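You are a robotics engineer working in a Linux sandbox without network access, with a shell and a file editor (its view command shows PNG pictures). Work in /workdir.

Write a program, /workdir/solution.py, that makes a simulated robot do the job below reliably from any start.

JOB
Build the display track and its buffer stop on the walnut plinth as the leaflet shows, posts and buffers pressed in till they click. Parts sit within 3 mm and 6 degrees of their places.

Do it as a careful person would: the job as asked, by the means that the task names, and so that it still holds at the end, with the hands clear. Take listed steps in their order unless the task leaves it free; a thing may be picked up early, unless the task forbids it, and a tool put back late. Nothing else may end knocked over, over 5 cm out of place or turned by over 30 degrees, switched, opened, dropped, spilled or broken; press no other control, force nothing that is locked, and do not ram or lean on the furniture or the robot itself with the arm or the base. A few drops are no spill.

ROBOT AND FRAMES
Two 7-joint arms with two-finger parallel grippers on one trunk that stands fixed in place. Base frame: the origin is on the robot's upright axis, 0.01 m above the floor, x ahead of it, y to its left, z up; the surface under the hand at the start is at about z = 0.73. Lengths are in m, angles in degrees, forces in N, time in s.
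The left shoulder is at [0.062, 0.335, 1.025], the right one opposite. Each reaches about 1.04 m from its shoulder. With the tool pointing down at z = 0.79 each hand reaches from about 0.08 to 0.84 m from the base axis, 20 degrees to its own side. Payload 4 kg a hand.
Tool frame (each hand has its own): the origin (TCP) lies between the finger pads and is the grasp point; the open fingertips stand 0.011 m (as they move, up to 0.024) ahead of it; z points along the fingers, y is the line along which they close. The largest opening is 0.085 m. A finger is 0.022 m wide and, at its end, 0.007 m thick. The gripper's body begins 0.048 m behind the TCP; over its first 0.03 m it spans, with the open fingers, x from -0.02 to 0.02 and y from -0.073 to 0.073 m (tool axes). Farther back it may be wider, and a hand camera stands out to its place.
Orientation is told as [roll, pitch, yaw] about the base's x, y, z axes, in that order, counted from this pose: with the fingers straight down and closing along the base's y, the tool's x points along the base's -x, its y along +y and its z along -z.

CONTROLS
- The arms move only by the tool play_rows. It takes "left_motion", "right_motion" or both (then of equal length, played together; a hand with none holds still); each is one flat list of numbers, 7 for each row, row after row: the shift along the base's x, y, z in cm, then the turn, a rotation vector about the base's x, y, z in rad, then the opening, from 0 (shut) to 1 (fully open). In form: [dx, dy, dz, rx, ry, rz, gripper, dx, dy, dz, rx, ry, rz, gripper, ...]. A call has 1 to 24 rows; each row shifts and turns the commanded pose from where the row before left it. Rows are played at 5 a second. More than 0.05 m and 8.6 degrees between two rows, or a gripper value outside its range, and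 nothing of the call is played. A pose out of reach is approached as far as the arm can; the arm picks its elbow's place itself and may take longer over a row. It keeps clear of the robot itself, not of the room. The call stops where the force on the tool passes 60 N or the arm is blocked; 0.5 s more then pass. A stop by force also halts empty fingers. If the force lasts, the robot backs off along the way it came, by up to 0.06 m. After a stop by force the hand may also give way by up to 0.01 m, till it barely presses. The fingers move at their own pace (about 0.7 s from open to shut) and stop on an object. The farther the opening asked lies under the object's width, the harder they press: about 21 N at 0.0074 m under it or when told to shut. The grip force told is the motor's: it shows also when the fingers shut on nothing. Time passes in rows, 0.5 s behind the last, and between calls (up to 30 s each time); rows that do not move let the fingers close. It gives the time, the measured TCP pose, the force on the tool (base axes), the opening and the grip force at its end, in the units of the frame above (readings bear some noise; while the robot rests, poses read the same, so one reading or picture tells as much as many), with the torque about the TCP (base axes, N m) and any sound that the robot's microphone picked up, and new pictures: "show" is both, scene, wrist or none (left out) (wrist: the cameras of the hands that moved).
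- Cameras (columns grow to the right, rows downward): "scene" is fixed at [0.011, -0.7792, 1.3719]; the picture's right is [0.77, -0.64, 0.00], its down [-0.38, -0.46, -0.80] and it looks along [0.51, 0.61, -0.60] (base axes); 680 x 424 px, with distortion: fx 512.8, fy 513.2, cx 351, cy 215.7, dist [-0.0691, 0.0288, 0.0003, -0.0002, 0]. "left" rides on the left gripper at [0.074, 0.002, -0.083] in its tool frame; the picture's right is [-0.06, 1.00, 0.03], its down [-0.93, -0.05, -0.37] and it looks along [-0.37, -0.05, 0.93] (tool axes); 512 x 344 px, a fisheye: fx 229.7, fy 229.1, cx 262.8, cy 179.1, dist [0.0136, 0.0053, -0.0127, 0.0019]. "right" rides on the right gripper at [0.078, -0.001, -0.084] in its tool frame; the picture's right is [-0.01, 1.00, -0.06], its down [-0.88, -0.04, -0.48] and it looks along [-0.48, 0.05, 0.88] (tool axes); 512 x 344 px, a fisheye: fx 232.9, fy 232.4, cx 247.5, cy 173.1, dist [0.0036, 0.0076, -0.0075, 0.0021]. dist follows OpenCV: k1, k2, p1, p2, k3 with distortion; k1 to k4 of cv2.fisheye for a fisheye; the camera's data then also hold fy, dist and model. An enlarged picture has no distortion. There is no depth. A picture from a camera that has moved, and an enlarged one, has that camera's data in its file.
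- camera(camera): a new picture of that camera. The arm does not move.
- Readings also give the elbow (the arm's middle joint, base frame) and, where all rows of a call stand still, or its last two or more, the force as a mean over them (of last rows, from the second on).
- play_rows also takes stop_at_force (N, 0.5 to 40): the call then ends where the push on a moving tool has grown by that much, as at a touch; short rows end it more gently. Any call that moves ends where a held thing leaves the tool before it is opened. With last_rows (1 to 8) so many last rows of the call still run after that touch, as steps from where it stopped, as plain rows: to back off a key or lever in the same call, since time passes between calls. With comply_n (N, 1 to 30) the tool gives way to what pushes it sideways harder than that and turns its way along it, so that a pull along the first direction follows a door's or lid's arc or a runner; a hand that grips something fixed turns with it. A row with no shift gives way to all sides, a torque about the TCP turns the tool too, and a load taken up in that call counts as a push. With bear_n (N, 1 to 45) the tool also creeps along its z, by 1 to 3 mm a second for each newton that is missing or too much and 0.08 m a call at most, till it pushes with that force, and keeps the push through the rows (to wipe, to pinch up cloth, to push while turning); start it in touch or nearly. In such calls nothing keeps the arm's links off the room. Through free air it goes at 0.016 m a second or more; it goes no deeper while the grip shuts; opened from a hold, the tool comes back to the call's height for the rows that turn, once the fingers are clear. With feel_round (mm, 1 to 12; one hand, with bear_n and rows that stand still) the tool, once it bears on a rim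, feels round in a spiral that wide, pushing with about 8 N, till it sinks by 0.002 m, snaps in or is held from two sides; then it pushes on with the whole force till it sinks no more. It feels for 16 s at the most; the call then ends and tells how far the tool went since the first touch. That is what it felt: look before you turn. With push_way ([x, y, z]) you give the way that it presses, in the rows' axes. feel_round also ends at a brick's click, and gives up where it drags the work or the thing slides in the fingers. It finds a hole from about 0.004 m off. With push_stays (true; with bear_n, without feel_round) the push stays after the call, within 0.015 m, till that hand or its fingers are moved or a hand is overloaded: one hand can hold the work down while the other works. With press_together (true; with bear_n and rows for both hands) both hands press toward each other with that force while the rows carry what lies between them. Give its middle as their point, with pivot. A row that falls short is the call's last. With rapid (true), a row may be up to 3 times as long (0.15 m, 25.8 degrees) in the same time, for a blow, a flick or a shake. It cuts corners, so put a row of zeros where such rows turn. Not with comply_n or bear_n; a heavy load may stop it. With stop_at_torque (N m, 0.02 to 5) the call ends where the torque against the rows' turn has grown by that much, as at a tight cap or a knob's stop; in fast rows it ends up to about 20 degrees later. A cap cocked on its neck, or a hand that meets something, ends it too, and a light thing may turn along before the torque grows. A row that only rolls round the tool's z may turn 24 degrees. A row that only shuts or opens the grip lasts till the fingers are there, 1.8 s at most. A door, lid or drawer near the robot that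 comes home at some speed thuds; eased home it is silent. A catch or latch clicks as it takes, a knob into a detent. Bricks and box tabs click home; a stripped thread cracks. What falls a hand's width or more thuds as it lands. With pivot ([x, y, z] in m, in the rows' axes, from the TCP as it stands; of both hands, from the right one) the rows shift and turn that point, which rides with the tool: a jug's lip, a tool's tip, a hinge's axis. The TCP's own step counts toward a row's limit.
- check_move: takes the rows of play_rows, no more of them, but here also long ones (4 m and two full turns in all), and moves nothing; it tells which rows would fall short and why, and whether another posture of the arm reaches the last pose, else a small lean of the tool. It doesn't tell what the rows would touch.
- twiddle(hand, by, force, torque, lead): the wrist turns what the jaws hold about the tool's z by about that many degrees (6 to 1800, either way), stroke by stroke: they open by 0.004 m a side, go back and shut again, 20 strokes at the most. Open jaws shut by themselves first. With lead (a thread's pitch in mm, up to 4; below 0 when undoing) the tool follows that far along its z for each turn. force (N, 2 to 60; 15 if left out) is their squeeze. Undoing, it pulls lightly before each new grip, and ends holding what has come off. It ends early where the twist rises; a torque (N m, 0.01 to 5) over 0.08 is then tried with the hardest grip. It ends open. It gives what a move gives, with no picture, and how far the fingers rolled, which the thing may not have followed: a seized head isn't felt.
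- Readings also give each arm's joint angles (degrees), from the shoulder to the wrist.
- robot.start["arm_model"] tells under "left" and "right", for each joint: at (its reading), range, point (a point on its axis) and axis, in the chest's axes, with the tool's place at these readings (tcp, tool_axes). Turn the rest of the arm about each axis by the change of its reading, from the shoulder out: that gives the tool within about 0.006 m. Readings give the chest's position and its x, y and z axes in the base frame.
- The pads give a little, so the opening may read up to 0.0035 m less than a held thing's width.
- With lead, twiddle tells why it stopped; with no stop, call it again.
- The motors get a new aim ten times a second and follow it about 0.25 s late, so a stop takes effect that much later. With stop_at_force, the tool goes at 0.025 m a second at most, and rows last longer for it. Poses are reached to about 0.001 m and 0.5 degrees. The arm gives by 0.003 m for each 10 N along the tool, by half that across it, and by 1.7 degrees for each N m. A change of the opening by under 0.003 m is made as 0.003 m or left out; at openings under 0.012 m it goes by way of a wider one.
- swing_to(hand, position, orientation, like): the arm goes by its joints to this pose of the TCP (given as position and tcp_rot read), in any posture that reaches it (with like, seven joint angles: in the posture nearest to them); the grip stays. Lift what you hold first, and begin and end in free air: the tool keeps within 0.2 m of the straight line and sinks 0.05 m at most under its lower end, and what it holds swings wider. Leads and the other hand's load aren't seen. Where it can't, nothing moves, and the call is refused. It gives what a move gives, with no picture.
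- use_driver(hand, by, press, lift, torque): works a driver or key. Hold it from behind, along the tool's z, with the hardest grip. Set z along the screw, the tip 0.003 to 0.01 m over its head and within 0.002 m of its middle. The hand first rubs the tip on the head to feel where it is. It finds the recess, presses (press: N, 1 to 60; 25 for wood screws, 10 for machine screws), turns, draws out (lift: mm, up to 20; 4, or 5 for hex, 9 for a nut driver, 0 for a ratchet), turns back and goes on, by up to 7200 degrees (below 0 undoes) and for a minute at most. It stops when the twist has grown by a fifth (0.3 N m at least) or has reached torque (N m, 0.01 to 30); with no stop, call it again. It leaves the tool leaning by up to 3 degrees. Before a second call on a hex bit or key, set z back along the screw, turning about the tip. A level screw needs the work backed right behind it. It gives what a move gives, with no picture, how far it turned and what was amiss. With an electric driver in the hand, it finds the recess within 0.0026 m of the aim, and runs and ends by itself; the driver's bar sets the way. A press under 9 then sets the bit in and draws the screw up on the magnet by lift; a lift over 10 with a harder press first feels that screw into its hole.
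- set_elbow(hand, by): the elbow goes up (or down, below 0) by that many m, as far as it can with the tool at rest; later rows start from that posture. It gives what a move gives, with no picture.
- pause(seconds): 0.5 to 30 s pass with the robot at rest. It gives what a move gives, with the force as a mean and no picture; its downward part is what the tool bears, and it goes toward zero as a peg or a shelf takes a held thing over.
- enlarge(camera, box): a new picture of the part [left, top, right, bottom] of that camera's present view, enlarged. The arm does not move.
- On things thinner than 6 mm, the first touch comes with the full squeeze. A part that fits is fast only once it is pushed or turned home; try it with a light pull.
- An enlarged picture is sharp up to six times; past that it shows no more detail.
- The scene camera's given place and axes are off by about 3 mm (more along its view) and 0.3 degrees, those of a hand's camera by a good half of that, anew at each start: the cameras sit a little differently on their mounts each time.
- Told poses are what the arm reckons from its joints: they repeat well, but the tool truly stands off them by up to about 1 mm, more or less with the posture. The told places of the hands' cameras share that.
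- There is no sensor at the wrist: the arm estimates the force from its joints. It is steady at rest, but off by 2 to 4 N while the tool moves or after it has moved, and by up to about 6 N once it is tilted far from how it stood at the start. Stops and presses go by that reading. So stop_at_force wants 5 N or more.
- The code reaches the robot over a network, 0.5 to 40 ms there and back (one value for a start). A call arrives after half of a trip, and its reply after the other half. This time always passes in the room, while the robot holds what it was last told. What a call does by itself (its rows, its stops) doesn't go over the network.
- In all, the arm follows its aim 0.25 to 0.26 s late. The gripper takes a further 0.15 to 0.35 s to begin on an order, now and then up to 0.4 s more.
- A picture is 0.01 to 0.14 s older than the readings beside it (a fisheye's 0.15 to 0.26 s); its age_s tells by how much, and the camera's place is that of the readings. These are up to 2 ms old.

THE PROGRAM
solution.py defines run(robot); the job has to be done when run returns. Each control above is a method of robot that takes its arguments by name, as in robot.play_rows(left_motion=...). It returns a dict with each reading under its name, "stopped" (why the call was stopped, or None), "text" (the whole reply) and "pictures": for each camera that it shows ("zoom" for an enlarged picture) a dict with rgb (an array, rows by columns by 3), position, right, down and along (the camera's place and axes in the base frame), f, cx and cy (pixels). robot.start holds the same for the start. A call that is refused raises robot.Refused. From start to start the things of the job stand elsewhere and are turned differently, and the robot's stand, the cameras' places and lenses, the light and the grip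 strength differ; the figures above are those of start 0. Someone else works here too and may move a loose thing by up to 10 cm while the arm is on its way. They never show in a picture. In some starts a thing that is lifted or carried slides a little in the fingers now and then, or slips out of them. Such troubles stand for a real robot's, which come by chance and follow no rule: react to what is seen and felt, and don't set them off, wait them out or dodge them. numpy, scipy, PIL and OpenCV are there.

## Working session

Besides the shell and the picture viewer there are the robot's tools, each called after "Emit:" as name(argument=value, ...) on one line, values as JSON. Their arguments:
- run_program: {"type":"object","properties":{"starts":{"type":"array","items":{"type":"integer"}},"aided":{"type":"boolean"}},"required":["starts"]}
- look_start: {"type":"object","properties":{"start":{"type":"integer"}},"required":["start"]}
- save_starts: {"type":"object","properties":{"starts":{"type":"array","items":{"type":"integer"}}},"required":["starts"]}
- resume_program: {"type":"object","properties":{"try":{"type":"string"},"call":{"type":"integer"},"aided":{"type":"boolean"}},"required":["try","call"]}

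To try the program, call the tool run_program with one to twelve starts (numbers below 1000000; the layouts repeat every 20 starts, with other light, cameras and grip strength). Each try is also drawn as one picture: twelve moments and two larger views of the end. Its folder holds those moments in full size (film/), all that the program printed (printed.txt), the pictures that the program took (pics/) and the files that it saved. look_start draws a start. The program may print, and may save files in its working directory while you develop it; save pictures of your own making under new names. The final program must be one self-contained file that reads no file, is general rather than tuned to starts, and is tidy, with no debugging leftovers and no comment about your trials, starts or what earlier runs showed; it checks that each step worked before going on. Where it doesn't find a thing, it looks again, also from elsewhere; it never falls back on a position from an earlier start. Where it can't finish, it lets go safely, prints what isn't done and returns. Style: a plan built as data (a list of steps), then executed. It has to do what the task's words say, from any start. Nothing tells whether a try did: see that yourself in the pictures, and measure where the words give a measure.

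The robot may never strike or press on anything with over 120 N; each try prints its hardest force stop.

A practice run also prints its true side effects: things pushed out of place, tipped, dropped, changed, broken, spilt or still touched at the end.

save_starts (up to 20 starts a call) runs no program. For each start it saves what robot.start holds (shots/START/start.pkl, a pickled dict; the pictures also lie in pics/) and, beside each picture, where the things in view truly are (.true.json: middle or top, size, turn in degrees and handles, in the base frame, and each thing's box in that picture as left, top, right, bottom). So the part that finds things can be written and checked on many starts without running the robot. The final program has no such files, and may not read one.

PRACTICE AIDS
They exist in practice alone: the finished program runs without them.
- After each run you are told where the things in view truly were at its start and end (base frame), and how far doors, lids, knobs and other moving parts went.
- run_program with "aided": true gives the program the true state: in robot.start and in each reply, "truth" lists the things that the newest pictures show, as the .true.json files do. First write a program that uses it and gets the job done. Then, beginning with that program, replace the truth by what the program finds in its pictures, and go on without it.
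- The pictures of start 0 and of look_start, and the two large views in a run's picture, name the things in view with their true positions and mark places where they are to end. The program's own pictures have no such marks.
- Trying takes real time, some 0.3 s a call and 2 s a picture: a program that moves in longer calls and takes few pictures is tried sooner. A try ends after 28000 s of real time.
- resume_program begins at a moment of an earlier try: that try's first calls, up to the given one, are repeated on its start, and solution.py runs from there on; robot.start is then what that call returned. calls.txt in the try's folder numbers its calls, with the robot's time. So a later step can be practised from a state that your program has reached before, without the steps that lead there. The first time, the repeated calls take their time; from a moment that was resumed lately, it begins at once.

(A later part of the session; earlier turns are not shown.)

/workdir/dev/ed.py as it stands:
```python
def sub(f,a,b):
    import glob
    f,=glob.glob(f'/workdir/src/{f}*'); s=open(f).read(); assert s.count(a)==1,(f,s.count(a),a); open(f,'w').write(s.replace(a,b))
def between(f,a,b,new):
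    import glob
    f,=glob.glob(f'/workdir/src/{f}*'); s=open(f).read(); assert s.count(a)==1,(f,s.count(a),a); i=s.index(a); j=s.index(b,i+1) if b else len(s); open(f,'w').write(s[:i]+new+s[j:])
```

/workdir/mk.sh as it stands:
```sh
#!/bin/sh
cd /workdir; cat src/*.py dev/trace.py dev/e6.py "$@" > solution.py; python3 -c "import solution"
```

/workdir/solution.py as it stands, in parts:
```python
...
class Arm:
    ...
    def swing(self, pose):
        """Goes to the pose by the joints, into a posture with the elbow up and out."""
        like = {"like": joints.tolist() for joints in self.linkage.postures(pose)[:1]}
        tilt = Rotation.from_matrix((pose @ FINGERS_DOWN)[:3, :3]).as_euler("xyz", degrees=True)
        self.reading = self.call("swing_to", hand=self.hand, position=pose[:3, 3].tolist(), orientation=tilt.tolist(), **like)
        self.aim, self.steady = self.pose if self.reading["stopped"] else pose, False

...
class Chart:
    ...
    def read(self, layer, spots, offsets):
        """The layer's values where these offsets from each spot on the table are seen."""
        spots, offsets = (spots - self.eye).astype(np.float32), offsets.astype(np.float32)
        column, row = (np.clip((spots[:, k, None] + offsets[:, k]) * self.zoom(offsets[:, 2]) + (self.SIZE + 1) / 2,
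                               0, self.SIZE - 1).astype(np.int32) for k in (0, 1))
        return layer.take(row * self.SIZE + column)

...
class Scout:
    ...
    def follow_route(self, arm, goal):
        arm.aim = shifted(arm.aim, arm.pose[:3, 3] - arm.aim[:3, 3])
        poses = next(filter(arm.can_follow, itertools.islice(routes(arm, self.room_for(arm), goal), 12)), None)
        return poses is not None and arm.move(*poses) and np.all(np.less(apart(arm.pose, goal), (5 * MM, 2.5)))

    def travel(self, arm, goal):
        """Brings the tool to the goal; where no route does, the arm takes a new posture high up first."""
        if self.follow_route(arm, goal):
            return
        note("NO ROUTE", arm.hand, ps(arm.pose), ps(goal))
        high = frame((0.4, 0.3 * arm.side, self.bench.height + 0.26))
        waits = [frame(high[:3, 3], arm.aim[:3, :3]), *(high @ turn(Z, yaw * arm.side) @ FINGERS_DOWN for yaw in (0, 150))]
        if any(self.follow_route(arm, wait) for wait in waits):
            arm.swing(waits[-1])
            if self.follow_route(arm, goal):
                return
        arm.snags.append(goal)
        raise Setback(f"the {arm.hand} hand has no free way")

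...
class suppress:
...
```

```bash
cd /workdir && python3 - <<'E'
exec(open('dev/ed.py').read())
sub('65','''            arm.swing(waits[-1])
            if self.follow_route(arm, goal):
                return
''','''            for wait in reversed(waits):
                with suppress(Setback):
                    arm.swing(wait)
                if self.follow_route(arm, goal):
                    return
''')
E
./mk.sh && python3 -c "import ast;ast.parse(open('solution.py').read())"
```

```text
(no output)
```

Emit:
run_program(starts=[133,134,136,137,138,139,140,143])

```text
start 133: the program ran to its end; ended at 4059 s after 3347 calls; force stops 2, the hardest at 65 N; side effects: tk buffer1 on the floor; rg wheel1 was pushed out of place; gear leaflet was pushed out of place; picture: runs/058_start133/film.png
truly, at the start (base frame, m): walnut track plinth middle [0.464, -0.107, 0.743], turned -88.0 degrees; oak sleeper middle [0.33, 0.172, 0.741], turned -13.0 degrees; oak sleeper middle [0.484, 0.136, 0.741], turned 22.0 degrees; oak sleeper middle [0.619, 0.307, 0.741], turned -81.0 degrees; oak sleeper middle [0.592, 0.128, 0.741], turned -95.0 degrees; oak sleeper middle [0.589, 0.201, 0.741], turned 47.0 degrees; oak sleeper middle [0.36, -0.382, 0.741], turned -151.0 degrees; black rail middle [0.322, -0.063, 0.748], turned -89.0 degrees; black rail middle [0.36, -0.062, 0.748], turned -89.0 degrees; red stop beam middle [0.43, 0.312, 0.74], turned 152.0 degrees; brass stop lantern middle [0.396, -0.513, 0.752], turned 102.0 degrees; buffer stop post middle [0.471, -0.392, 0.777], turned 90.0 degrees; buffer stop post middle [0.527, -0.392, 0.777], turned 90.0 degrees; black buffer middle [0.29, -0.221, 0.741], turned 159.0 degrees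; black buffer middle [0.596, -0.512, 0.741], turned -5.0 degrees; display track leaflet middle [0.663, -0.127, 0.864], turned -93.0 degrees
truly, at the end (base frame, m): walnut track plinth middle [0.466, -0.106, 0.743], turned -88.0 degrees; oak sleeper middle [0.465, -0.098, 0.756], turned 92.0 degrees; oak sleeper middle [0.463, -0.011, 0.756], turned 92.0 degrees; oak sleeper middle [0.461, 0.033, 0.756], turned 92.0 degrees; oak sleeper middle [0.467, -0.142, 0.756], turned 92.0 degrees; oak sleeper middle [0.464, -0.055, 0.756], turned 92.0 degrees; oak sleeper middle [0.469, -0.186, 0.756], turned -88.0 degrees; black rail middle [0.501, -0.077, 0.767], turned -88.0 degrees; black rail middle [0.429, -0.08, 0.767], turned -88.0 degrees; red stop beam middle [0.47, -0.23, 0.812], turned -178.0 degrees; brass stop lantern middle [0.396, -0.513, 0.752], turned 102.0 degrees; buffer stop post middle [0.419, -0.241, 0.782], turned -88.0 degrees; buffer stop post middle [0.522, -0.238, 0.781], turned -88.0 degrees; black pin cap middle [0.399, 0.499, 0.741], turned -96.0 degrees; black pin cap middle [0.432, 0.475, 0.741], turned -132.0 degrees; black pin cap middle [0.397, 0.395, 0.741], turned -99.0 degrees
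sleeper 3: the sleeper slipped out of the fingers
buffer 1: the buffer slipped out of the fingers
buffer 1: the buffer slipped out of the fingers
buffer 2: no buffer was found
buffer 2: no buffer was found
buffer 2: no buffer was found
buffer 2: no buffer was found
buffer 2: no buffer was found
buffer 2: no buffer was found
buffer 2: no buffer was found
buffer 2: no buffer was found
Stopped: buffer 2 failed 8 times. Not done: buffer 2, lantern.

start 134: the program ran to its end; ended at 859 s after 631 calls; force stops 0; side effects: none; picture: runs/058_start134/film.png
truly, at the start (base frame, m): walnut track plinth middle [0.467, -0.099, 0.747], turned -104.0 degrees; oak sleeper middle [0.465, 0.347, 0.745], turned -35.0 degrees; oak sleeper middle [0.395, 0.195, 0.745], turned 22.0 degrees; oak sleeper middle [0.498, 0.238, 0.745], turned -176.0 degrees; oak sleeper middle [0.521, 0.147, 0.745], turned -80.0 degrees; oak sleeper middle [0.596, 0.27, 0.745], turned -109.0 degrees; oak sleeper middle [0.58, 0.319, 0.745], turned -98.0 degrees; black rail middle [0.295, -0.046, 0.746], turned -100.0 degrees; black rail middle [0.365, -0.08, 0.752], turned -98.0 degrees; red stop beam middle [0.335, -0.389, 0.744], turned -48.0 degrees; brass stop lantern middle [0.587, -0.315, 0.755], turned -121.0 degrees; buffer stop post middle [0.471, -0.338, 0.781], turned 74.0 degrees; buffer stop post middle [0.523, -0.353, 0.781], turned 74.0 degrees; black buffer middle [0.585, -0.359, 0.745], turned 151.0 degrees; black buffer middle [0.451, -0.479, 0.745], turned -68.0 degrees; buffer parts holder middle [0.49, -0.372, 0.745], turned -106.0 degrees
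truly, at the end (base frame, m): walnut track plinth middle [0.468, -0.097, 0.747], turned -104.0 degrees; oak sleeper middle [0.47, -0.09, 0.76], turned -104.0 degrees; oak sleeper middle [0.46, -0.131, 0.76], turned 76.0 degrees; oak sleeper middle [0.501, 0.034, 0.76], turned -104.0 degrees; oak sleeper middle [0.49, -0.007, 0.76], turned 76.0 degrees; oak sleeper middle [0.48, -0.048, 0.76], turned -104.0 degrees; oak sleeper middle [0.45, -0.172, 0.76], turned -104.0 degrees; black rail middle [0.441, -0.063, 0.77], turned -104.0 degrees; black rail middle [0.509, -0.079, 0.77], turned -104.0 degrees; red stop beam middle [0.439, -0.213, 0.814], turned 166.0 degrees; brass stop lantern middle [0.439, -0.213, 0.834], turned -45.0 degrees; buffer stop post middle [0.388, -0.21, 0.784], turned -104.0 degrees; buffer stop post middle [0.486, -0.234, 0.785], turned -104.0 degrees; black buffer middle [0.47, -0.209, 0.814], turned 165.0 degrees; black buffer middle [0.413, -0.195, 0.814], turned -12.0 degrees; black pin cap middle [0.422, 0.533, 0.745], turned -74.0 degrees

start 136: the program ran to its end; ended at 859 s after 652 calls; force stops 0; side effects: none; picture: runs/058_start136/film.png
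truly, at the start (base frame, m): walnut track plinth middle [0.625, 0.082, 0.75], turned -76.0 degrees; oak sleeper middle [0.455, 0.174, 0.748], turned 180.0 degrees; oak sleeper middle [0.437, 0.315, 0.748], turned -88.0 degrees; oak sleeper middle [0.424, 0.395, 0.748], turned 85.0 degrees; oak sleeper middle [0.549, 0.263, 0.748], turned 104.0 degrees; oak sleeper middle [0.537, 0.461, 0.748], turned 138.0 degrees; oak sleeper middle [0.648, 0.355, 0.748], turned 83.0 degrees; black rail middle [0.474, -0.034, 0.755], turned -68.0 degrees; black rail middle [0.507, -0.02, 0.755], turned -68.0 degrees; red stop beam middle [0.572, -0.357, 0.747], turned 48.0 degrees; brass stop lantern middle [0.609, -0.226, 0.758], turned 172.0 degrees; buffer stop post middle [0.69, -0.265, 0.783], turned 108.0 degrees; buffer stop post middle [0.741, -0.248, 0.783], turned 108.0 degrees; black buffer middle [0.562, -0.184, 0.748], turned -118.0 degrees; black buffer middle [0.574, -0.254, 0.748], turned 87.0 degrees; grooved rail holder middle [0.491, -0.027, 0.747], turned -68.0 degrees
truly, at the end (base frame, m): walnut track plinth middle [0.627, 0.082, 0.75], turned -76.0 degrees; oak sleeper middle [0.625, 0.089, 0.763], turned -76.0 degrees; oak sleeper middle [0.593, 0.211, 0.763], turned -76.0 degrees; oak sleeper middle [0.604, 0.171, 0.763], turned 105.0 degrees; oak sleeper middle [0.635, 0.049, 0.763], turned 104.0 degrees; oak sleeper middle [0.645, 0.008, 0.763], turned -76.0 degrees; oak sleeper middle [0.614, 0.13, 0.763], turned 105.0 degrees; black rail middle [0.587, 0.098, 0.773], turned -76.0 degrees; black rail middle [0.653, 0.116, 0.773], turned -76.0 degrees; red stop beam middle [0.656, -0.033, 0.816], turned -165.0 degrees; brass stop lantern middle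 [0.656, -0.033, 0.836], turned -113.0 degrees; buffer stop post middle [0.706, -0.029, 0.787], turned -76.0 degrees; buffer stop post middle [0.61, -0.054, 0.787], turned -76.0 degrees; black buffer middle [0.681, -0.015, 0.816], turned -166.0 degrees; black buffer middle [0.626, -0.03, 0.816], turned 15.0 degrees; black pin cap middle [0.356, 0.515, 0.748], turned -72.0 degrees

start 137: the program ran to its end; ended at 1196 s after 934 calls; force stops 0; side effects: none; picture: runs/058_start137/film.png
truly, at the start (base frame, m): walnut track plinth middle [0.563, 0.113, 0.752], turned -76.0 degrees; oak sleeper middle [0.631, 0.367, 0.75], turned 85.0 degrees; oak sleeper middle [0.402, 0.36, 0.75], turned 99.0 degrees; oak sleeper middle [0.495, -0.132, 0.75], turned -155.0 degrees; oak sleeper middle [0.513, 0.415, 0.75], turned -178.0 degrees; oak sleeper middle [0.51, 0.314, 0.75], turned -82.0 degrees; oak sleeper middle [0.63, 0.538, 0.75], turned -9.0 degrees; black rail middle [0.432, 0.051, 0.756], turned -76.0 degrees; black rail middle [0.466, 0.059, 0.756], turned -76.0 degrees; red stop beam middle [0.41, 0.462, 0.749], turned 86.0 degrees; brass stop lantern middle [0.82, -0.098, 0.76], turned -66.0 degrees; buffer stop post middle [0.671, -0.154, 0.784], turned 84.0 degrees; buffer stop post middle [0.723, -0.16, 0.784], turned 84.0 degrees; black buffer middle [0.47, -0.184, 0.75], turned -88.0 degrees; black buffer middle [0.834, -0.149, 0.75], turned 12.0 degrees; grooved rail holder middle [0.449, 0.055, 0.748], turned -76.0 degrees
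truly, at the end (base frame, m): walnut track plinth middle [0.564, 0.1, 0.752], turned -74.0 degrees; oak sleeper middle [0.584, 0.028, 0.764], turned -74.0 degrees; oak sleeper middle [0.528, 0.226, 0.764], turned -74.0 degrees; oak sleeper middle [0.573, 0.068, 0.764], turned -74.0 degrees; oak sleeper middle [0.551, 0.147, 0.764], turned 106.0 degrees; oak sleeper middle [0.54, 0.187, 0.764], turned 106.0 degrees; oak sleeper middle [0.562, 0.108, 0.764], turned 106.0 degrees; black rail middle [0.525, 0.116, 0.774], turned -74.0 degrees; black rail middle [0.589, 0.135, 0.774], turned -74.0 degrees; red stop beam middle [0.596, -0.011, 0.816], turned -164.0 degrees; brass stop lantern middle [0.596, -0.01, 0.835], turned -110.0 degrees; buffer stop post middle [0.645, -0.007, 0.788], turned -74.0 degrees; buffer stop post middle [0.551, -0.033, 0.788], turned -74.0 degrees; black buffer middle [0.62, 0.007, 0.816], turned -165.0 degrees; black buffer middle [0.566, -0.008, 0.816], turned -165.0 degrees; black pin cap middle [0.351, 0.617, 0.75], turned -134.0 degrees
buffer 1: the buffer does not go into its seat

start 138: the program ran to its end; ended at 847 s after 598 calls; force stops 0; side effects: none; picture: runs/058_start138/film.png
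truly, at the start (base frame, m): walnut track plinth middle [0.485, 0.13, 0.752], turned -86.0 degrees; oak sleeper middle [0.402, -0.147, 0.75], turned -16.0 degrees; oak sleeper middle [0.482, 0.5, 0.75], turned -74.0 degrees; oak sleeper middle [0.663, 0.46, 0.75], turned 19.0 degrees; oak sleeper middle [0.528, 0.4, 0.75], turned 104.0 degrees; oak sleeper middle [0.384, 0.608, 0.75], turned 32.0 degrees; oak sleeper middle [0.296, 0.494, 0.75], turned -137.0 degrees; black rail middle [0.359, 0.05, 0.757], turned -86.0 degrees; black rail middle [0.395, 0.052, 0.757], turned -86.0 degrees; red stop beam middle [0.388, 0.366, 0.749], turned -14.0 degrees; brass stop lantern middle [0.688, -0.213, 0.76], turned -15.0 degrees; buffer stop post middle [0.509, -0.116, 0.785], turned 109.0 degrees; buffer stop post middle [0.559, -0.099, 0.785], turned 109.0 degrees; black buffer middle [0.659, -0.234, 0.75], turned -30.0 degrees; black buffer middle [0.371, -0.146, 0.75], turned -65.0 degrees; grooved rail holder middle [0.377, 0.051, 0.748], turned -86.0 degrees
truly, at the end (base frame, m): walnut track plinth middle [0.485, 0.128, 0.752], turned -86.0 degrees; oak sleeper middle [0.49, 0.053, 0.764], turned 94.0 degrees; oak sleeper middle [0.485, 0.135, 0.764], turned -86.0 degrees; oak sleeper middle [0.487, 0.094, 0.764], turned -86.0 degrees; oak sleeper middle [0.479, 0.218, 0.764], turned -86.0 degrees; oak sleeper middle [0.482, 0.176, 0.764], turned 94.0 degrees; oak sleeper middle [0.476, 0.259, 0.764], turned -86.0 degrees; black rail middle [0.517, 0.156, 0.775], turned -86.0 degrees; black rail middle [0.449, 0.152, 0.775], turned -86.0 degrees; red stop beam middle [0.493, 0.011, 0.817], turned -176.0 degrees; brass stop lantern middle [0.493, 0.011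, 0.836], turned 49.0 degrees; buffer stop post middle [0.445, -0.001, 0.788], turned -86.0 degrees; buffer stop post middle [0.543, 0.005, 0.788], turned -86.0 degrees; black buffer middle [0.464, 0.02, 0.817], turned -177.0 degrees; black buffer middle [0.521, 0.024, 0.817], turned -177.0 degrees; walnut valve chest middle [0.453, 0.649, 0.762], turned -29.0 degrees

start 139: the program ran to its end; ended at 909 s after 685 calls; force stops 0; side effects: none; picture: runs/058_start139/film.png
truly, at the start (base frame, m): walnut track plinth middle [0.495, -0.182, 0.752], turned -104.0 degrees; oak sleeper middle [0.458, 0.118, 0.75], turned 50.0 degrees; oak sleeper middle [0.62, 0.205, 0.75], turned 53.0 degrees; oak sleeper middle [0.495, 0.23, 0.75], turned -16.0 degrees; oak sleeper middle [0.628, 0.059, 0.75], turned -103.0 degrees; oak sleeper middle [0.742, 0.116, 0.75], turned -22.0 degrees; oak sleeper middle [0.624, 0.148, 0.75], turned -102.0 degrees; black rail middle [0.346, -0.12, 0.757], turned -95.0 degrees; black rail middle [0.384, -0.123, 0.757], turned -95.0 degrees; red stop beam middle [0.273, -0.487, 0.749], turned 91.0 degrees; brass stop lantern middle [0.329, -0.512, 0.761], turned 140.0 degrees; buffer stop post middle [0.404, -0.438, 0.787], turned 104.0 degrees; buffer stop post middle [0.459, -0.425, 0.787], turned 104.0 degrees; black buffer middle [0.33, -0.302, 0.75], turned -94.0 degrees; black buffer middle [0.562, -0.547, 0.75], turned -27.0 degrees; buffer parts holder middle [0.438, -0.459, 0.75], turned -76.0 degrees
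truly, at the end (base frame, m): walnut track plinth middle [0.495, -0.182, 0.752], turned -104.0 degrees; oak sleeper middle [0.529, -0.043, 0.766], turned 76.0 degrees; oak sleeper middle [0.498, -0.174, 0.766], turned 76.0 degrees; oak sleeper middle [0.508, -0.13, 0.766], turned 76.0 degrees; oak sleeper middle [0.518, -0.087, 0.766], turned -104.0 degrees; oak sleeper middle [0.477, -0.261, 0.766], turned -104.0 degrees; oak sleeper middle [0.487, -0.217, 0.766], turned -104.0 degrees; black rail middle [0.538, -0.162, 0.777], turned -103.0 degrees; black rail middle [0.467, -0.146, 0.777], turned -103.0 degrees; red stop beam middle [0.467, -0.304, 0.822], turned 166.0 degrees; brass stop lantern middle [0.467, -0.304, 0.843], turned 96.0 degrees; buffer stop post middle [0.412, -0.301, 0.792], turned -104.0 degrees; buffer stop post middle [0.515, -0.326, 0.791], turned -104.0 degrees; black buffer middle [0.499, -0.3, 0.822], turned 165.0 degrees; black buffer middle [0.44, -0.285, 0.822], turned 165.0 degrees; buffer parts holder middle [0.438, -0.459, 0.75], turned -76.0 degrees

start 140: the program ran to its end; ended at 881 s after 674 calls; force stops 0; side effects: none; picture: runs/058_start140/film.png
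truly, at the start (base frame, m): walnut track plinth middle [0.501, -0.116, 0.741], turned -98.0 degrees; oak sleeper middle [0.406, 0.111, 0.738], turned -100.0 degrees; oak sleeper middle [0.481, 0.221, 0.738], turned -37.0 degrees; oak sleeper middle [0.532, 0.307, 0.738], turned 94.0 degrees; oak sleeper middle [0.369, 0.214, 0.738], turned 47.0 degrees; oak sleeper middle [0.399, 0.285, 0.738], turned 75.0 degrees; oak sleeper middle [0.722, 0.139, 0.738], turned 98.0 degrees; black rail middle [0.365, -0.056, 0.746], turned -98.0 degrees; black rail middle [0.404, -0.067, 0.746], turned -98.0 degrees; red stop beam middle [0.385, -0.459, 0.737], turned -43.0 degrees; brass stop lantern middle [0.708, -0.365, 0.75], turned -35.0 degrees; buffer stop post middle [0.49, -0.368, 0.777], turned 78.0 degrees; buffer stop post middle [0.547, -0.38, 0.777], turned 78.0 degrees; black buffer middle [0.442, -0.333, 0.738], turned -46.0 degrees; black buffer middle [0.334, -0.274, 0.739], turned -152.0 degrees; buffer parts holder middle [0.512, -0.403, 0.738], turned -102.0 degrees
truly, at the end (base frame, m): walnut track plinth middle [0.502, -0.108, 0.741], turned -98.0 degrees; oak sleeper middle [0.51, -0.054, 0.754], turned 82.0 degrees; oak sleeper middle [0.524, 0.038, 0.754], turned 82.0 degrees; oak sleeper middle [0.49, -0.191, 0.754], turned 82.0 degrees; oak sleeper middle [0.504, -0.1, 0.754], turned 82.0 degrees; oak sleeper middle [0.517, -0.008, 0.754], turned 81.0 degrees; oak sleeper middle [0.497, -0.146, 0.754], turned -98.0 degrees; black rail middle [0.544, -0.084, 0.766], turned -98.0 degrees; black rail middle [0.469, -0.073, 0.766], turned -99.0 degrees; red stop beam middle [0.484, -0.237, 0.813], turned 172.0 degrees; brass stop lantern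 middle [0.484, -0.237, 0.835], turned 46.0 degrees; buffer stop post middle [0.427, -0.24, 0.781], turned -98.0 degrees; buffer stop post middle [0.536, -0.256, 0.781], turned -98.0 degrees; black buffer middle [0.454, -0.221, 0.813], turned 171.0 degrees; black buffer middle [0.517, -0.23, 0.813], turned -6.0 degrees; walnut piston crosshead middle [0.373, 0.586, 0.751], turned -60.0 degrees

start 143: the program ran to its end; ended at 907 s after 669 calls; force stops 0; side effects: none; picture: runs/058_start143/film.png
truly, at the start (base frame, m): walnut track plinth middle [0.583, 0.114, 0.744], turned -83.0 degrees; oak sleeper middle [0.533, 0.519, 0.742], turned 2.0 degrees; oak sleeper middle [0.621, 0.554, 0.742], turned -174.0 degrees; oak sleeper middle [0.662, 0.502, 0.742], turned 9.0 degrees; oak sleeper middle [0.75, 0.331, 0.742], turned -86.0 degrees; oak sleeper middle [0.528, 0.382, 0.742], turned -50.0 degrees; oak sleeper middle [0.418, 0.496, 0.742], turned -9.0 degrees; black rail middle [0.419, 0.079, 0.749], turned -85.0 degrees; black rail middle [0.457, 0.082, 0.749], turned -85.0 degrees; red stop beam middle [0.454, -0.253, 0.741], turned -46.0 degrees; brass stop lantern middle [0.705, -0.296, 0.752], turned -145.0 degrees; buffer stop post middle [0.631, -0.16, 0.779], turned 76.0 degrees; buffer stop post middle [0.686, -0.173, 0.779], turned 76.0 degrees; black buffer middle [0.548, -0.258, 0.742], turned 152.0 degrees; black buffer middle [0.512, -0.135, 0.742], turned 88.0 degrees; grooved rail holder middle [0.438, 0.081, 0.74], turned -85.0 degrees
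truly, at the end (base frame, m): walnut track plinth middle [0.584, 0.114, 0.744], turned -83.0 degrees; oak sleeper middle [0.566, 0.254, 0.757], turned 97.0 degrees; oak sleeper middle [0.588, 0.078, 0.757], turned 97.0 degrees; oak sleeper middle [0.582, 0.122, 0.757], turned -83.0 degrees; oak sleeper middle [0.593, 0.034, 0.757], turned -83.0 degrees; oak sleeper middle [0.572, 0.21, 0.757], turned 97.0 degrees; oak sleeper middle [0.577, 0.166, 0.757], turned 97.0 degrees; black rail middle [0.544, 0.137, 0.768], turned -83.0 degrees; black rail middle [0.616, 0.145, 0.768], turned -83.0 degrees; red stop beam middle [0.599, -0.01, 0.814], turned -173.0 degrees; brass stop lantern middle [0.599, -0.01, 0.834], turned -78.0 degrees; buffer stop post middle [0.652, -0.014, 0.783], turned -83.0 degrees; buffer stop post middle [0.548, -0.027, 0.783], turned -83.0 degrees; black buffer middle [0.568, -0.003, 0.814], turned 7.0 degrees; black buffer middle [0.628, 0.005, 0.814], turned -172.0 degrees; black pin cap middle [0.483, 0.618, 0.741], turned -108.0 degrees
beam: the beam slipped out of the fingers
buffer 1: the buffer slipped out of the fingers
```

```bash
cd /workdir && ./sm.sh 058 | cut -c1-200 | head -70; cat br.sh
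```

```text
== 058_start133 3 snaps 2 thuds 0 blocked
  sleeper 3@3/150: f P (0.0 0.4)
  post 1@10/299: P *12N (1.0 1.1)
  post 2@11/335: P noroute *7N (0.8 0.9)
  buffer 1@14/442: f S the buffer slipped out of the fingers
  buffer 1@16/480: f S f S f P 1.4 4.2 *12N (0.6 0.6)
  buffer 2@20/667: noroute suppressed the left hand has no free way noroute noroute suppressed the left hand has no free way no buffer was found
== 058_start134 4 snaps 0 thuds 0 blocked
  post 1@8/256: P *21N (0.6 2.1)
  post 2@9/292: P *17N (1.2 1.1)
  buffer 1@11/368: S f P -0.0 -0.0 0.3 0.6 2.1 *14N (0.7 1.1)
  buffer 2@13/493: S f P -0.2 -0.2 0.8 2.3 *13N (0.4 0.6)
== 058_start136 4 snaps 0 thuds 0 blocked
  post 1@8/242: P P *25N (2.1 1.5)
  post 2@9/282: P *26N (1.0 0.9)
  beam@10/319: M (3.9 0.7) (0.1 0.7)
  buffer 1@11/372: P 0.7 2.6 4.4 (4.0 0.3) SQ *25N (-0.0 0.7)
  buffer 2@13/510: S f P 0.9 3.8 *13N (0.3 0.2)
== 058_start137 4 snaps 0 thuds 0 blocked
  post 1@8/265: P *22N (1.7 1.7)
  post 2@9/301: P *23N (0.3 1.5)
  beam@10/337: M (2.2 1.8) (0.0 0.6)
  buffer 1@11/387: P 0.5 0.5 0.7 0.8 -0.7 0.0 -0.1 0.2 -0.3 0.0 -0.2 -0.3 -0.4 -0.1 -0.0 -0.4 noroute caught there is no room to hold against the push caught there is no room to hold against the push 
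  buffer 1@12/558: f P 0.4 0.8 2.5 3.6 (4.4 0.6) SQ *27N (0.0 0.6)
  buffer 2@15/702: S f P 0.6 -0.0 0.5 -0.0 0.6 1.7 2.5 caught the buffer sits askew in the fingers (3.8 3.4) SQ *35N (-0.0 0.7)
== 058_start138 4 snaps 0 thuds 0 blocked
  sleeper 6@5/185: P f P (0.0 0.2)
  post 1@9/263: P *17N (1.7 1.5)
  post 2@10/299: P *20N (1.4 1.6)
  beam@11/335: M (1.9 1.7) (0.1 0.5)
  buffer 1@12/386: P 0.9 4.4 *10N (0.2 0.4)
  buffer 2@13/480: S f P 1.2 *5N (0.2 0.4)
== 058_start139 4 snaps 0 thuds 0 blocked
  post 1@8/244: P *10N (0.9 0.5)
  post 2@9/277: P noroute *12N (0.1 1.0)
  beam@10/327: M (1.0 0.7) (0.1 0.5)
  buffer 1@11/378: P suppressed no hand can look there 0.7 2.4 4.5 (4.5 0.4) SQ *35N (0.6 1.2)
  buffer 2@13/514: S f P suppressed no hand can look there 0.7 2.4 4.8 (4.7 0.7) SQ *37N (0.1 1.2)
== 058_start140 4 snaps 0 thuds 0 blocked
  post 1@8/259: P *15N (0.0 0.8)
  post 2@9/294: P noroute *15N (1.8 1.6)
  buffer 1@11/388: P 1.2 3.8 4.4 (3.6 3.1) SQ *17N (0.7 0.5)
  buffer 2@13/511: P 0.8 2.9 caught the buffer sits askew in the fingers (4.4 3.2) SQ *52N (0.5 0.7)
== 058_start143 4 snaps 1 thuds 0 blocked
  post 1@8/246: P *26N (0.1 0.5)
  post 2@9/282: P *25N (1.3 0.8)
  beam@11/337: f M (0.1 0.8)
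  buffer 1@14/398: f P noroute -0.0 0.7 4.8 *16N (0.3 0.6)
  buffer 2@16/513: S f P 1.4 4.5 *14N (0.4 0.6)
#!/bin/sh
# br.sh RUN [from] : outline with presses summarised
awk -v p="${2:-STEP}" '$0~p{q=1} q' /workdir/runs/$1/trace.txt | python3 -c "
import sys,re
last=None;out=''
for l in sys.stdin:
    l=re.sub(r' +',' ',l.strip()).replace('[ ','[').replace(' ]',']')
    if l.startswith('bear'): last=l.split(']')[0]+']'; continue
    if l.startswith('#'):
        if 'heard' in l: out+=' <'+l.split('heard: ')[1][:12]+' '+re.search(r'F\[.*?\]',l)[0]+'>'
        continue
    if last: out+=' '+last; last=None
    if l.startswith(('lined','check','missing','cal','leaflet','plinth','J ')): continue
    if l.startswith('fit'):
        a=l.split()
        if float(a[2])<${T:-.45}: out+=' [%s %s %s]'%tuple(a[:3])
        continue
    if l.startswith('seen'): l='('+l[l.index('short'):]+')'
    l=re.sub(r'(\d\d)\.\d*',r'\1',l); l=re.sub(r'(\.\d)\d+',r'\1',l); l=re.sub(r' cpu \d+| missing \{\}','',l)
    out+=('\n' if l.startswith('STEP') else ' | ')+l
print('\n'.join(x[:${W:-900}] for x in out.split('\n')))
"
```

View /workdir/runs/058_start133/film.png

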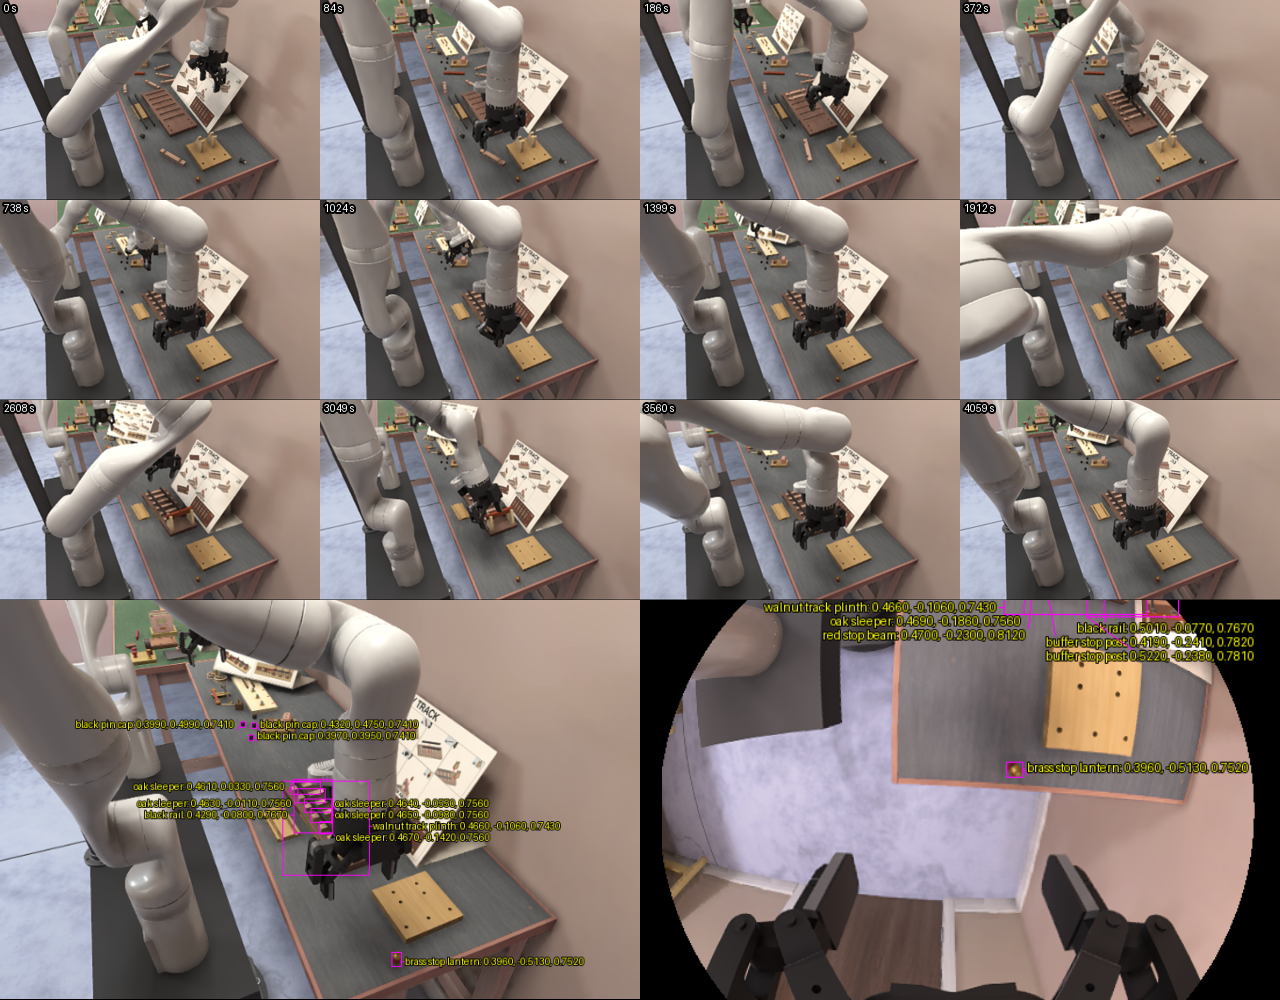

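```bash
cd /workdir && W=1500 ./br.sh 058_start133 "STEP buffer 1" | head -7; grep -n "thud\|left the tool\|passed its limit" runs/058_start133/trace.txt | cut -c1-260
```

```text
STEP buffer 1 call 420 state 13 | PLAN buffer at [290 -221 740] up [0.9 0. 0.1] left lean 4 c20 -> left lean 15 c16 <thud stopped F[-0.2 -1.1 -1.4]> | PRINT buffer 1: the buffer slipped out of the fingers <thud, thud F[-0.2 -1. -1.6]>
STEP buffer 1 call 442 state 14 missing {'buffer': 1} | FOUND state 15 | PLAN buffer at [596 -512 739] up [0.9 -0. 0.2] right lean 4 c1 -> right lean 4 c5 STOP [461 133 744] [0. -78 0.] | PRINT buffer 1: the buffer slipped out of the fingers
STEP buffer 1 call 480 state 16 missing {'buffer': 2} | FOUND state 17 | PLAN buffer at [303 139 744] up [-0. 0. -1.] left lean 0 c10 -> left lean 0 c10 STOP [456 133 755] [180 0. 0.] | FOUND state 18 | PLAN buffer at [455 132 747] up [0. 0. -1.] left lean 60 c104 -> left lean 41 c97 STOP [459 137 744] [0. -78 45] | FOUND state 19 | PLAN buffer at [461 138 739] up [0.9 -0. 0.1] left lean 5 c5 -> left lean 15 c15 | peg in 1.4 bear [0.21 0.9 -0.01] | peg in 4.2 slid 0.5 <snap F[1.2 12.2 -0.1]> bear [0.8 -0.1 -0.6] [fit132 beam 0.36] [fit134 beam 0.17] | (short 0.6 off 0.6)
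STEP buffer 2 call 667 state 20 missing {'buffer': 1} | NO ROUTE left [689 713 886] [-140 -5.5 -97] [708 713 852] [-143 -6.7 -97] | suppressed the left hand has no free way | NO ROUTE left [659 276 970] [174 -8.2 -89] [565 -49 970] [174 -8.2 -88] | NO ROUTE left [320 500 972] [180 0.1 -90] [287 -347 876] [-143 -6.7 -97] | suppressed the left hand has no free way | PRINT buffer 2: no buffer was found
STEP buffer 2 call 1062 state 21 missing {'buffer': 1} | NO ROUTE right [485 -473 865] [145 -21 71] [293 175 865] [145 -21 71] | PRINT buffer 2: no buffer was found
STEP buffer 2 call 1391 state 22 missing {'buffer': 1} | PRINT buffer 2: no buffer was found
135:  #143 t175 r n18 d[103.3  326.8    0.15]  -> [ 385.3 -303.7  807.8] F[ 0.6 -0.4  0.5] w0.0 g52.6 J7 94.5 | stopped in row 4 (right hand): the held thing left the tool; the commanded pose is now the measured one
500:  #433 t597 l n24 d[182.77  53.19  90.  ]  -> [ 396.  -209.3  894.1] F[-0.2 -1.1 -1.4] w0.0 g52.0 J7 95.0 | heard: thud stopped in row 15 (left hand): the held thing left the tool; the commanded pose is now the measured one
502:  #434 t598 l n1 d[0. 0. 0.]  -> [ 396.  -209.3  894. ] F[-0.2 -1.  -1.6] w0.0 g52.0 J7 95.0 | heard: thud, thud
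528:  #473 t663 r n6 d[  0.     0.   -84.46]  -> [447.  134.3 809.8] F[ 0.1 -1.  -0.8] w0.0 g54.2 J7 95.4 | stopped in row 5 (right hand): the held thing left the tool; the commanded pose is now the measured one
751:  #737 t1086 l n11 d[ 148.55  212.64 -118.1 ]  -> [689.5 713.6 886.4] F[-7.7  2.8  0.8] w84.4 g0.0 J7 124.3 | stopped in row 11 (left hand): the force on the tool passed its limit at 63 N (the readings are from after the stop); the commanded pose is now th
755:  #742 t1100 l n18 d[ 308.75  413.44 -139.5 ]  -> [686.5 714.  881.7] F[-9.   1.8 -0.6] w84.0 g0.0 J7 124.3 | stopped in row 18 (left hand): the force on the tool passed its limit at 65 N (the readings are from after the stop); the commanded pose is now th
```

```bash
cd /workdir && sed -n 488,502p runs/058_start133/trace.txt | cut -c1-150; sed -n 512,529p runs/058_start133/trace.txt | cut -c1-150; sed -n 76,220p src/65_scout.py
```

```text
STEP buffer 1 call 420 state 13 cpu 69 missing {}
PLAN buffer at [ 290.2  -221.74  740.05] up [0.98 0.   0.19] left lean 4 c20 -> left lean 15 c16  
  #422 t579 r n14 d[-179.5  -269.8   101.01]  -> [ 319.7 -499.7  971. ] F[-1.1 -1.5 -0.3] w21.6 g0.1 J7 118.9 | 
  #423 t581 l n4 d[0. 0. 0.]  -> [319.6 499.2 972. ] F[ 0.  -1.6  0. ] w34.0 g0.1 J7 120.6 | 
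  #425 t586 l n24 d[ -20.98 -740.4  -167.95]  -> [ 298.9 -241.   803.8] F[-1.3 -0.5  0.1] w34.0 g0.0 J7 156.0 | 
  #426 t587 l n1 d[0. 0. 0.]  -> [ 298.8 -241.1  803.9] F[-1.2 -0.5  0.2] w34.0 g0.1 J7 155.9 | 
  fit100 buffer 0.62 moved [ 0.44  0.93 -0.09] [ 0.77  0.27 -0.25]
  fit101 buffer 0.62 moved [ 0.44  0.94 -0.11] [ 0.94  0.35 -0.27]
  #428 t588 l n2 d[  0.16   1.13 -15.41]  -> [ 299.  -240.   788.7] F[-1.5  0.   1.4] w34.0 g0.0 J7 156.5 | 
  #429 t590 l n1 d[ -1.18   2.13 -29.95] {'stop_at_force': 8} -> [ 298.1 -238.2  759. ] F[-0.9 -0.7  1.4] w34.0 g0.1 J7 155.6 | 
  #430 t592 l n5 d[0. 0. 0.]  -> [ 297.6 -238.9  759. ] F[-0.3 -0.8  1.3] w19.6 g67.9 J7 155.9 | 
  #431 t594 l n6 d[ 0.  0. 45.]  -> [ 297.5 -238.3  804.2] F[-0.1 -1.2 -1.3] w19.6 g67.6 J7 157.0 | 
  #433 t597 l n24 d[182.77  53.19  90.  ]  -> [ 396.  -209.3  894.1] F[-0.2 -1.1 -1.4] w0.0 g52.0 J7 95.0 | heard: thud stopped in row 15 (left hand):
PRINT buffer 1: the buffer slipped out of the fingers
  #434 t598 l n1 d[0. 0. 0.]  -> [ 396.  -209.3  894. ] F[-0.2 -1.  -1.6] w0.0 g52.0 J7 95.0 | heard: thud, thud
  #455 t628 r n24 d[ 26.64 -39.85   3.45]  -> [ 339.8 -238.   946.7] F[-4.  -1.9  1.6] w85.3 g0.0 J7 -89.6 | 
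  #456 t631 r n11 d[  9.99 -14.95   1.3 ]  -> [ 349.6 -252.8  947.8] F[-1.8  2.3 -0.6] w85.3 g0.0 J7 -131.7 | 
FOUND state 15
PLAN buffer at [ 596.71 -512.7   739.7 ] up [ 0.98 -0.    0.2 ] right lean 4 c1 -> right lean 4 c5  STOP [461.03 133.68 744.88] [  0.   -78.69   0.  ]
  #460 t639 r n6 d[0. 0. 0.]  -> [ 349.5 -252.7  947.9] F[-1.7  2.3 -0.5] w33.5 g0.1 J7 -131.7 | 
  #462 t645 r n24 d[ 150.66 -157.25  -90.75]  -> [ 500.6 -411.3  856.1] F[-2.9 -0.3 -0.6] w33.5 g0.0 J7 17.0 | 
  #463 t648 r n16 d[ 87.89 -91.73 -52.94]  -> [ 588.8 -503.8  802.8] F[-1.9  0.9  0.3] w33.5 g0.0 J7 108.6 | 
  fit103 buffer 0.54 moved [-0.67 -0.28  0.32] [-0.6  -0.4  -0.27]
  fit104 buffer 0.54 moved [-0.7  -0.25  0.41] [-0.64 -0.43 -0.31]
  #465 t649 r n2 d[ -0.37  -0.45 -14.87]  -> [ 588.2 -503.9  788.4] F[-1.4 -0.7 -1.9] w33.5 g0.1 J7 106.6 | 
  #466 t651 r n1 d[  0.84  -0.05 -28.97] {'stop_at_force': 8} -> [ 589.6 -504.3  759.6] F[ 0.7 -1.2  1. ] w33.5 g0.0 J7 104.8 | 
  #467 t653 r n5 d[0. 0. 0.]  -> [ 589.6 -504.4  759.6] F[ 0.8 -1.2  1.1] w19.2 g67.2 J7 104.8 | 
  #468 t655 r n6 d[ 0.  0. 45.]  -> [ 588.9 -504.4  805.4] F[-0.9  0.3  0.3] w19.2 g68.1 J7 107.4 | 
  #469 t656 r n2 d[0. 0. 0.]  -> [ 589.  -503.9  804.9] F[-0.8  0.4 -0.2] w19.2 g67.9 J7 107.4 | 
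  fit105 buffer 0.65 moved [-0.03 -0.22  0.01] [ 0.07 -0.    0.25]
  #472 t662 r n24 d[-142.82  637.99   90.  ]  -> [447.1 134.  894.1] F[ 0.7  0.7 -1.1] w19.2 g67.7 J7 98.6 | 
  #473 t663 r n6 d[  0.     0.   -84.46]  -> [447.  134.3 809.8] F[ 0.1 -1.  -0.8] w0.0 g54.2 J7 95.4 | stopped in row 5 (right hand): the held thing 
PRINT buffer 1: the buffer slipped out of the fingers
        seen, score = fit(work, [view], spread(1.5, 0.3), [part])
        if score > FAIR_FIT:
            view.told = work.pose @ inverse(seen.pose) @ view.told
        return view

    def lay_out(self, plinth, scale, views):
        bench = Bench(plinth, scale)
        rough = ROUGH_TABLE.at(frame(bench.height * Z))
        bench.table = find_table([Chart(view, rough, [plinth]) for view in views], plinth)
        bench.fixtures["leaflet"] = find_leaflet(views, bench.table, [plinth])
        self.bench = bench

    def get_bearings(self, x, y, lean):
        """Finds the plinth, the table and the leaflet, and sets both cameras true on the plinth."""
        for arm in self.arms:
            arm.swing(frame((x, y * arm.side, 1.06)) @ turn(Y, -lean) @ FINGERS_DOWN)
        views, close_ups = [arm.look() for arm in self.arms], []
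        self.lay_out(*find_plinth(views, ROUGH_TABLE), views)
        centre = facing(self.bench.plinth)
        for arm in self.arms:
            self.park(self.other(arm))
            half = apply(centre, np.array([(x, y * arm.side, 0) for x in (-0.08, 0.08) for y in (-0.05, 0.18)]))
            for x, y, z, roll, pitch, yaw in CALIBRATION_POSES:
                wish = (centre @ frame((x, y * arm.side, z)) @ turn(X, roll * arm.side) @ turn(Y, pitch)
                        @ turn(Z, yaw * arm.side) @ FINGERS_DOWN)
                with suppress(Setback):
                    self.travel(arm, within_reach(arm, self.bench.room(), wish, half.mean(axis=0)))
                    close_ups.append(arm.look(half))
        self.lay_out(*calibrate(self.bench.plinth, self.bench.scale, close_ups), views)
        return views

    def scan(self, target, offset, thorough):
        """Looks at a place and notes the missing things that are there.

        A thorough scan also tries things lying on top of others, and takes a second look at doubtful ones.
        """
        bench = self.bench
        arm = self.go_look(target, offset)
        view = arm.look()
        chart, doubtful = Chart(view, bench.table, bench.things()), []
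        for kind in KINDS:
            likely = []
            for guess, slotted in self.guesses(kind, chart):
                if bench.missing()[kind] and self.in_sight(guess, view):
                    close_up = arm.look(around(guess.corners, 15 * MM))
                    thing, score = (in_slot(guess, close_up, bench) if slotted
                                    else identify(guess, [close_up], bench, thorough))
                    judge(self, guess, slotted, view, close_up, thing, score)
                    on_table = thing.corners[:, 2].min() < bench.height + 2 * MM
                    if score > GOOD_FIT and slotted or score > CLEAR_FIT and on_table:
                        bench.add(thing)
                    elif score > SURE_FIT and on_table:
                        likely.append((thing, score))
                    elif score > POOR_FIT and thorough:
                        doubtful.append((thing, score, close_up))
            for thing, _ in best_few(likely):
                if bench.missing()[kind]:
                    bench.add(thing)
        for guess, _, close_up in best_few(doubtful):
            if bench.missing()[guess.kind]:
                self.confirm(guess, close_up)
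        return view

    def guesses(self, kind, chart):
        """Where missing things of a kind may be: in their stand, or where the chart suggests."""
        bench = self.bench
        yield from ((slot, True) for slot in bench.slots(kind))
        if bench.missing()[kind]:
            found = chart.candidates(kind, bench.shapes[kind], bench.missing()[kind] + 2, bench.things())
            yield from ((guess, False) for guess, merit in found if merit > 0.08)

    def in_sight(self, guess, view):
        alike = [thing for thing in self.bench.things() if thing.kind in (guess.kind, "leaflet")]
        return (view.frames(guess.corners).all() and angle(view.eye - guess.middle, Z) < 50
                and view.shows(apply(guess.pose, guess.shape.core()), alike).mean() > 0.6)

    def confirm(self, guess, first):
        """Takes a second look at a doubtful thing from another side, and notes it if it is there."""
        lines = SIGHT_LINES[1:] @ self.bench.table.pose[:3, :3].T
        line = min(lines, key=lambda line: abs(angle(line, first.eye - guess.middle) - 35))
        arm = self.go_look(guess.middle, 0.85 * line)
        views = [first, arm.look(around(guess.corners, 15 * MM))]
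        thing, score = identify(guess, views, self.bench, True)
        judge(self, guess, 2, first, views[1], thing, score)
        if score > GOOD_FIT:
            self.bench.add(thing)

    def search(self, done, spots=None, lines=SIGHT_LINES, thorough=True):
        """Looks at the spots, or else all over the work place, from one side after another until done."""
        spots = spots or [self.bench.spot(*spot) for spot in SEARCH_SPOTS]
        views = []
        for line, spot in itertools.product(lines, spots):
            if not done():
                with suppress(Setback):
                    views.append(self.scan(spot, self.bench.table.pose[:3, :3] @ line, thorough))
        return views

    def survey(self):
        """Finds the plinth and what lies round it."""
        for overview in OVERVIEWS:
            with suppress(Setback):
                views = self.get_bearings(*overview)
                views += self.search(lambda: not self.bench.missing(), lines=SIGHT_LINES[:2], thorough=False)
                self.bench.fixtures["leaflet"] = find_leaflet(views, self.bench.table, [self.bench.plinth])
                return
        raise Setback("the plinth was not found")

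    def find_parts(self, kind):
        """The loose parts of a kind. A lost one is sought where it was last seen; everywhere, if no other is left."""
        bench = self.bench

        def parts():
            return [part for part in bench.loose if part.kind == kind]

        if bench.missing()[kind] and kind in bench.last_seen:
            self.search(lambda: not bench.missing()[kind], [bench.last_seen[kind]], SIGHT_LINES[:3])
        if not parts():
            self.search(parts, lines=SIGHT_LINES[:1])
        if not parts():
            bench.loose, bench.fixtures = [], {"leaflet": bench.fixtures["leaflet"]}
            self.search(lambda: not bench.missing())
        if not parts():
            raise Setback(f"no {kind} was found")
        return parts()

    def find_work(self):
        """Finds the plinth again, with all that is built on it."""
        bench = self.bench
        for line in SIGHT_LINES[:3]:
            arm, work = self.go_look(bench.plinth.place, line), bench.work()
            options = [fit(work, [arm.look(around(work.corners, 20 * MM))], sliding(6, 2), bench.loose)]
            if options[0][1] < SURE_FIT:
                chart = Chart(arm.look(), bench.table, [*bench.fixtures.values(), *bench.loose])
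                for guess, _ in chart.candidates("plinth", bench.plinth.shape, 3):
                    view = arm.look(around(guess.corners, 30 * MM))
                    options += [fit(work.at(guess.pose @ turn(Z, spin)), [view], sliding(10, 3), bench.loose) for spin in HALF]
            work, score = best_fit(options)
            if score > GOOD_FIT:
                bench.plinth.pose = work.pose
                return
        raise Setback("the plinth was not found")
```

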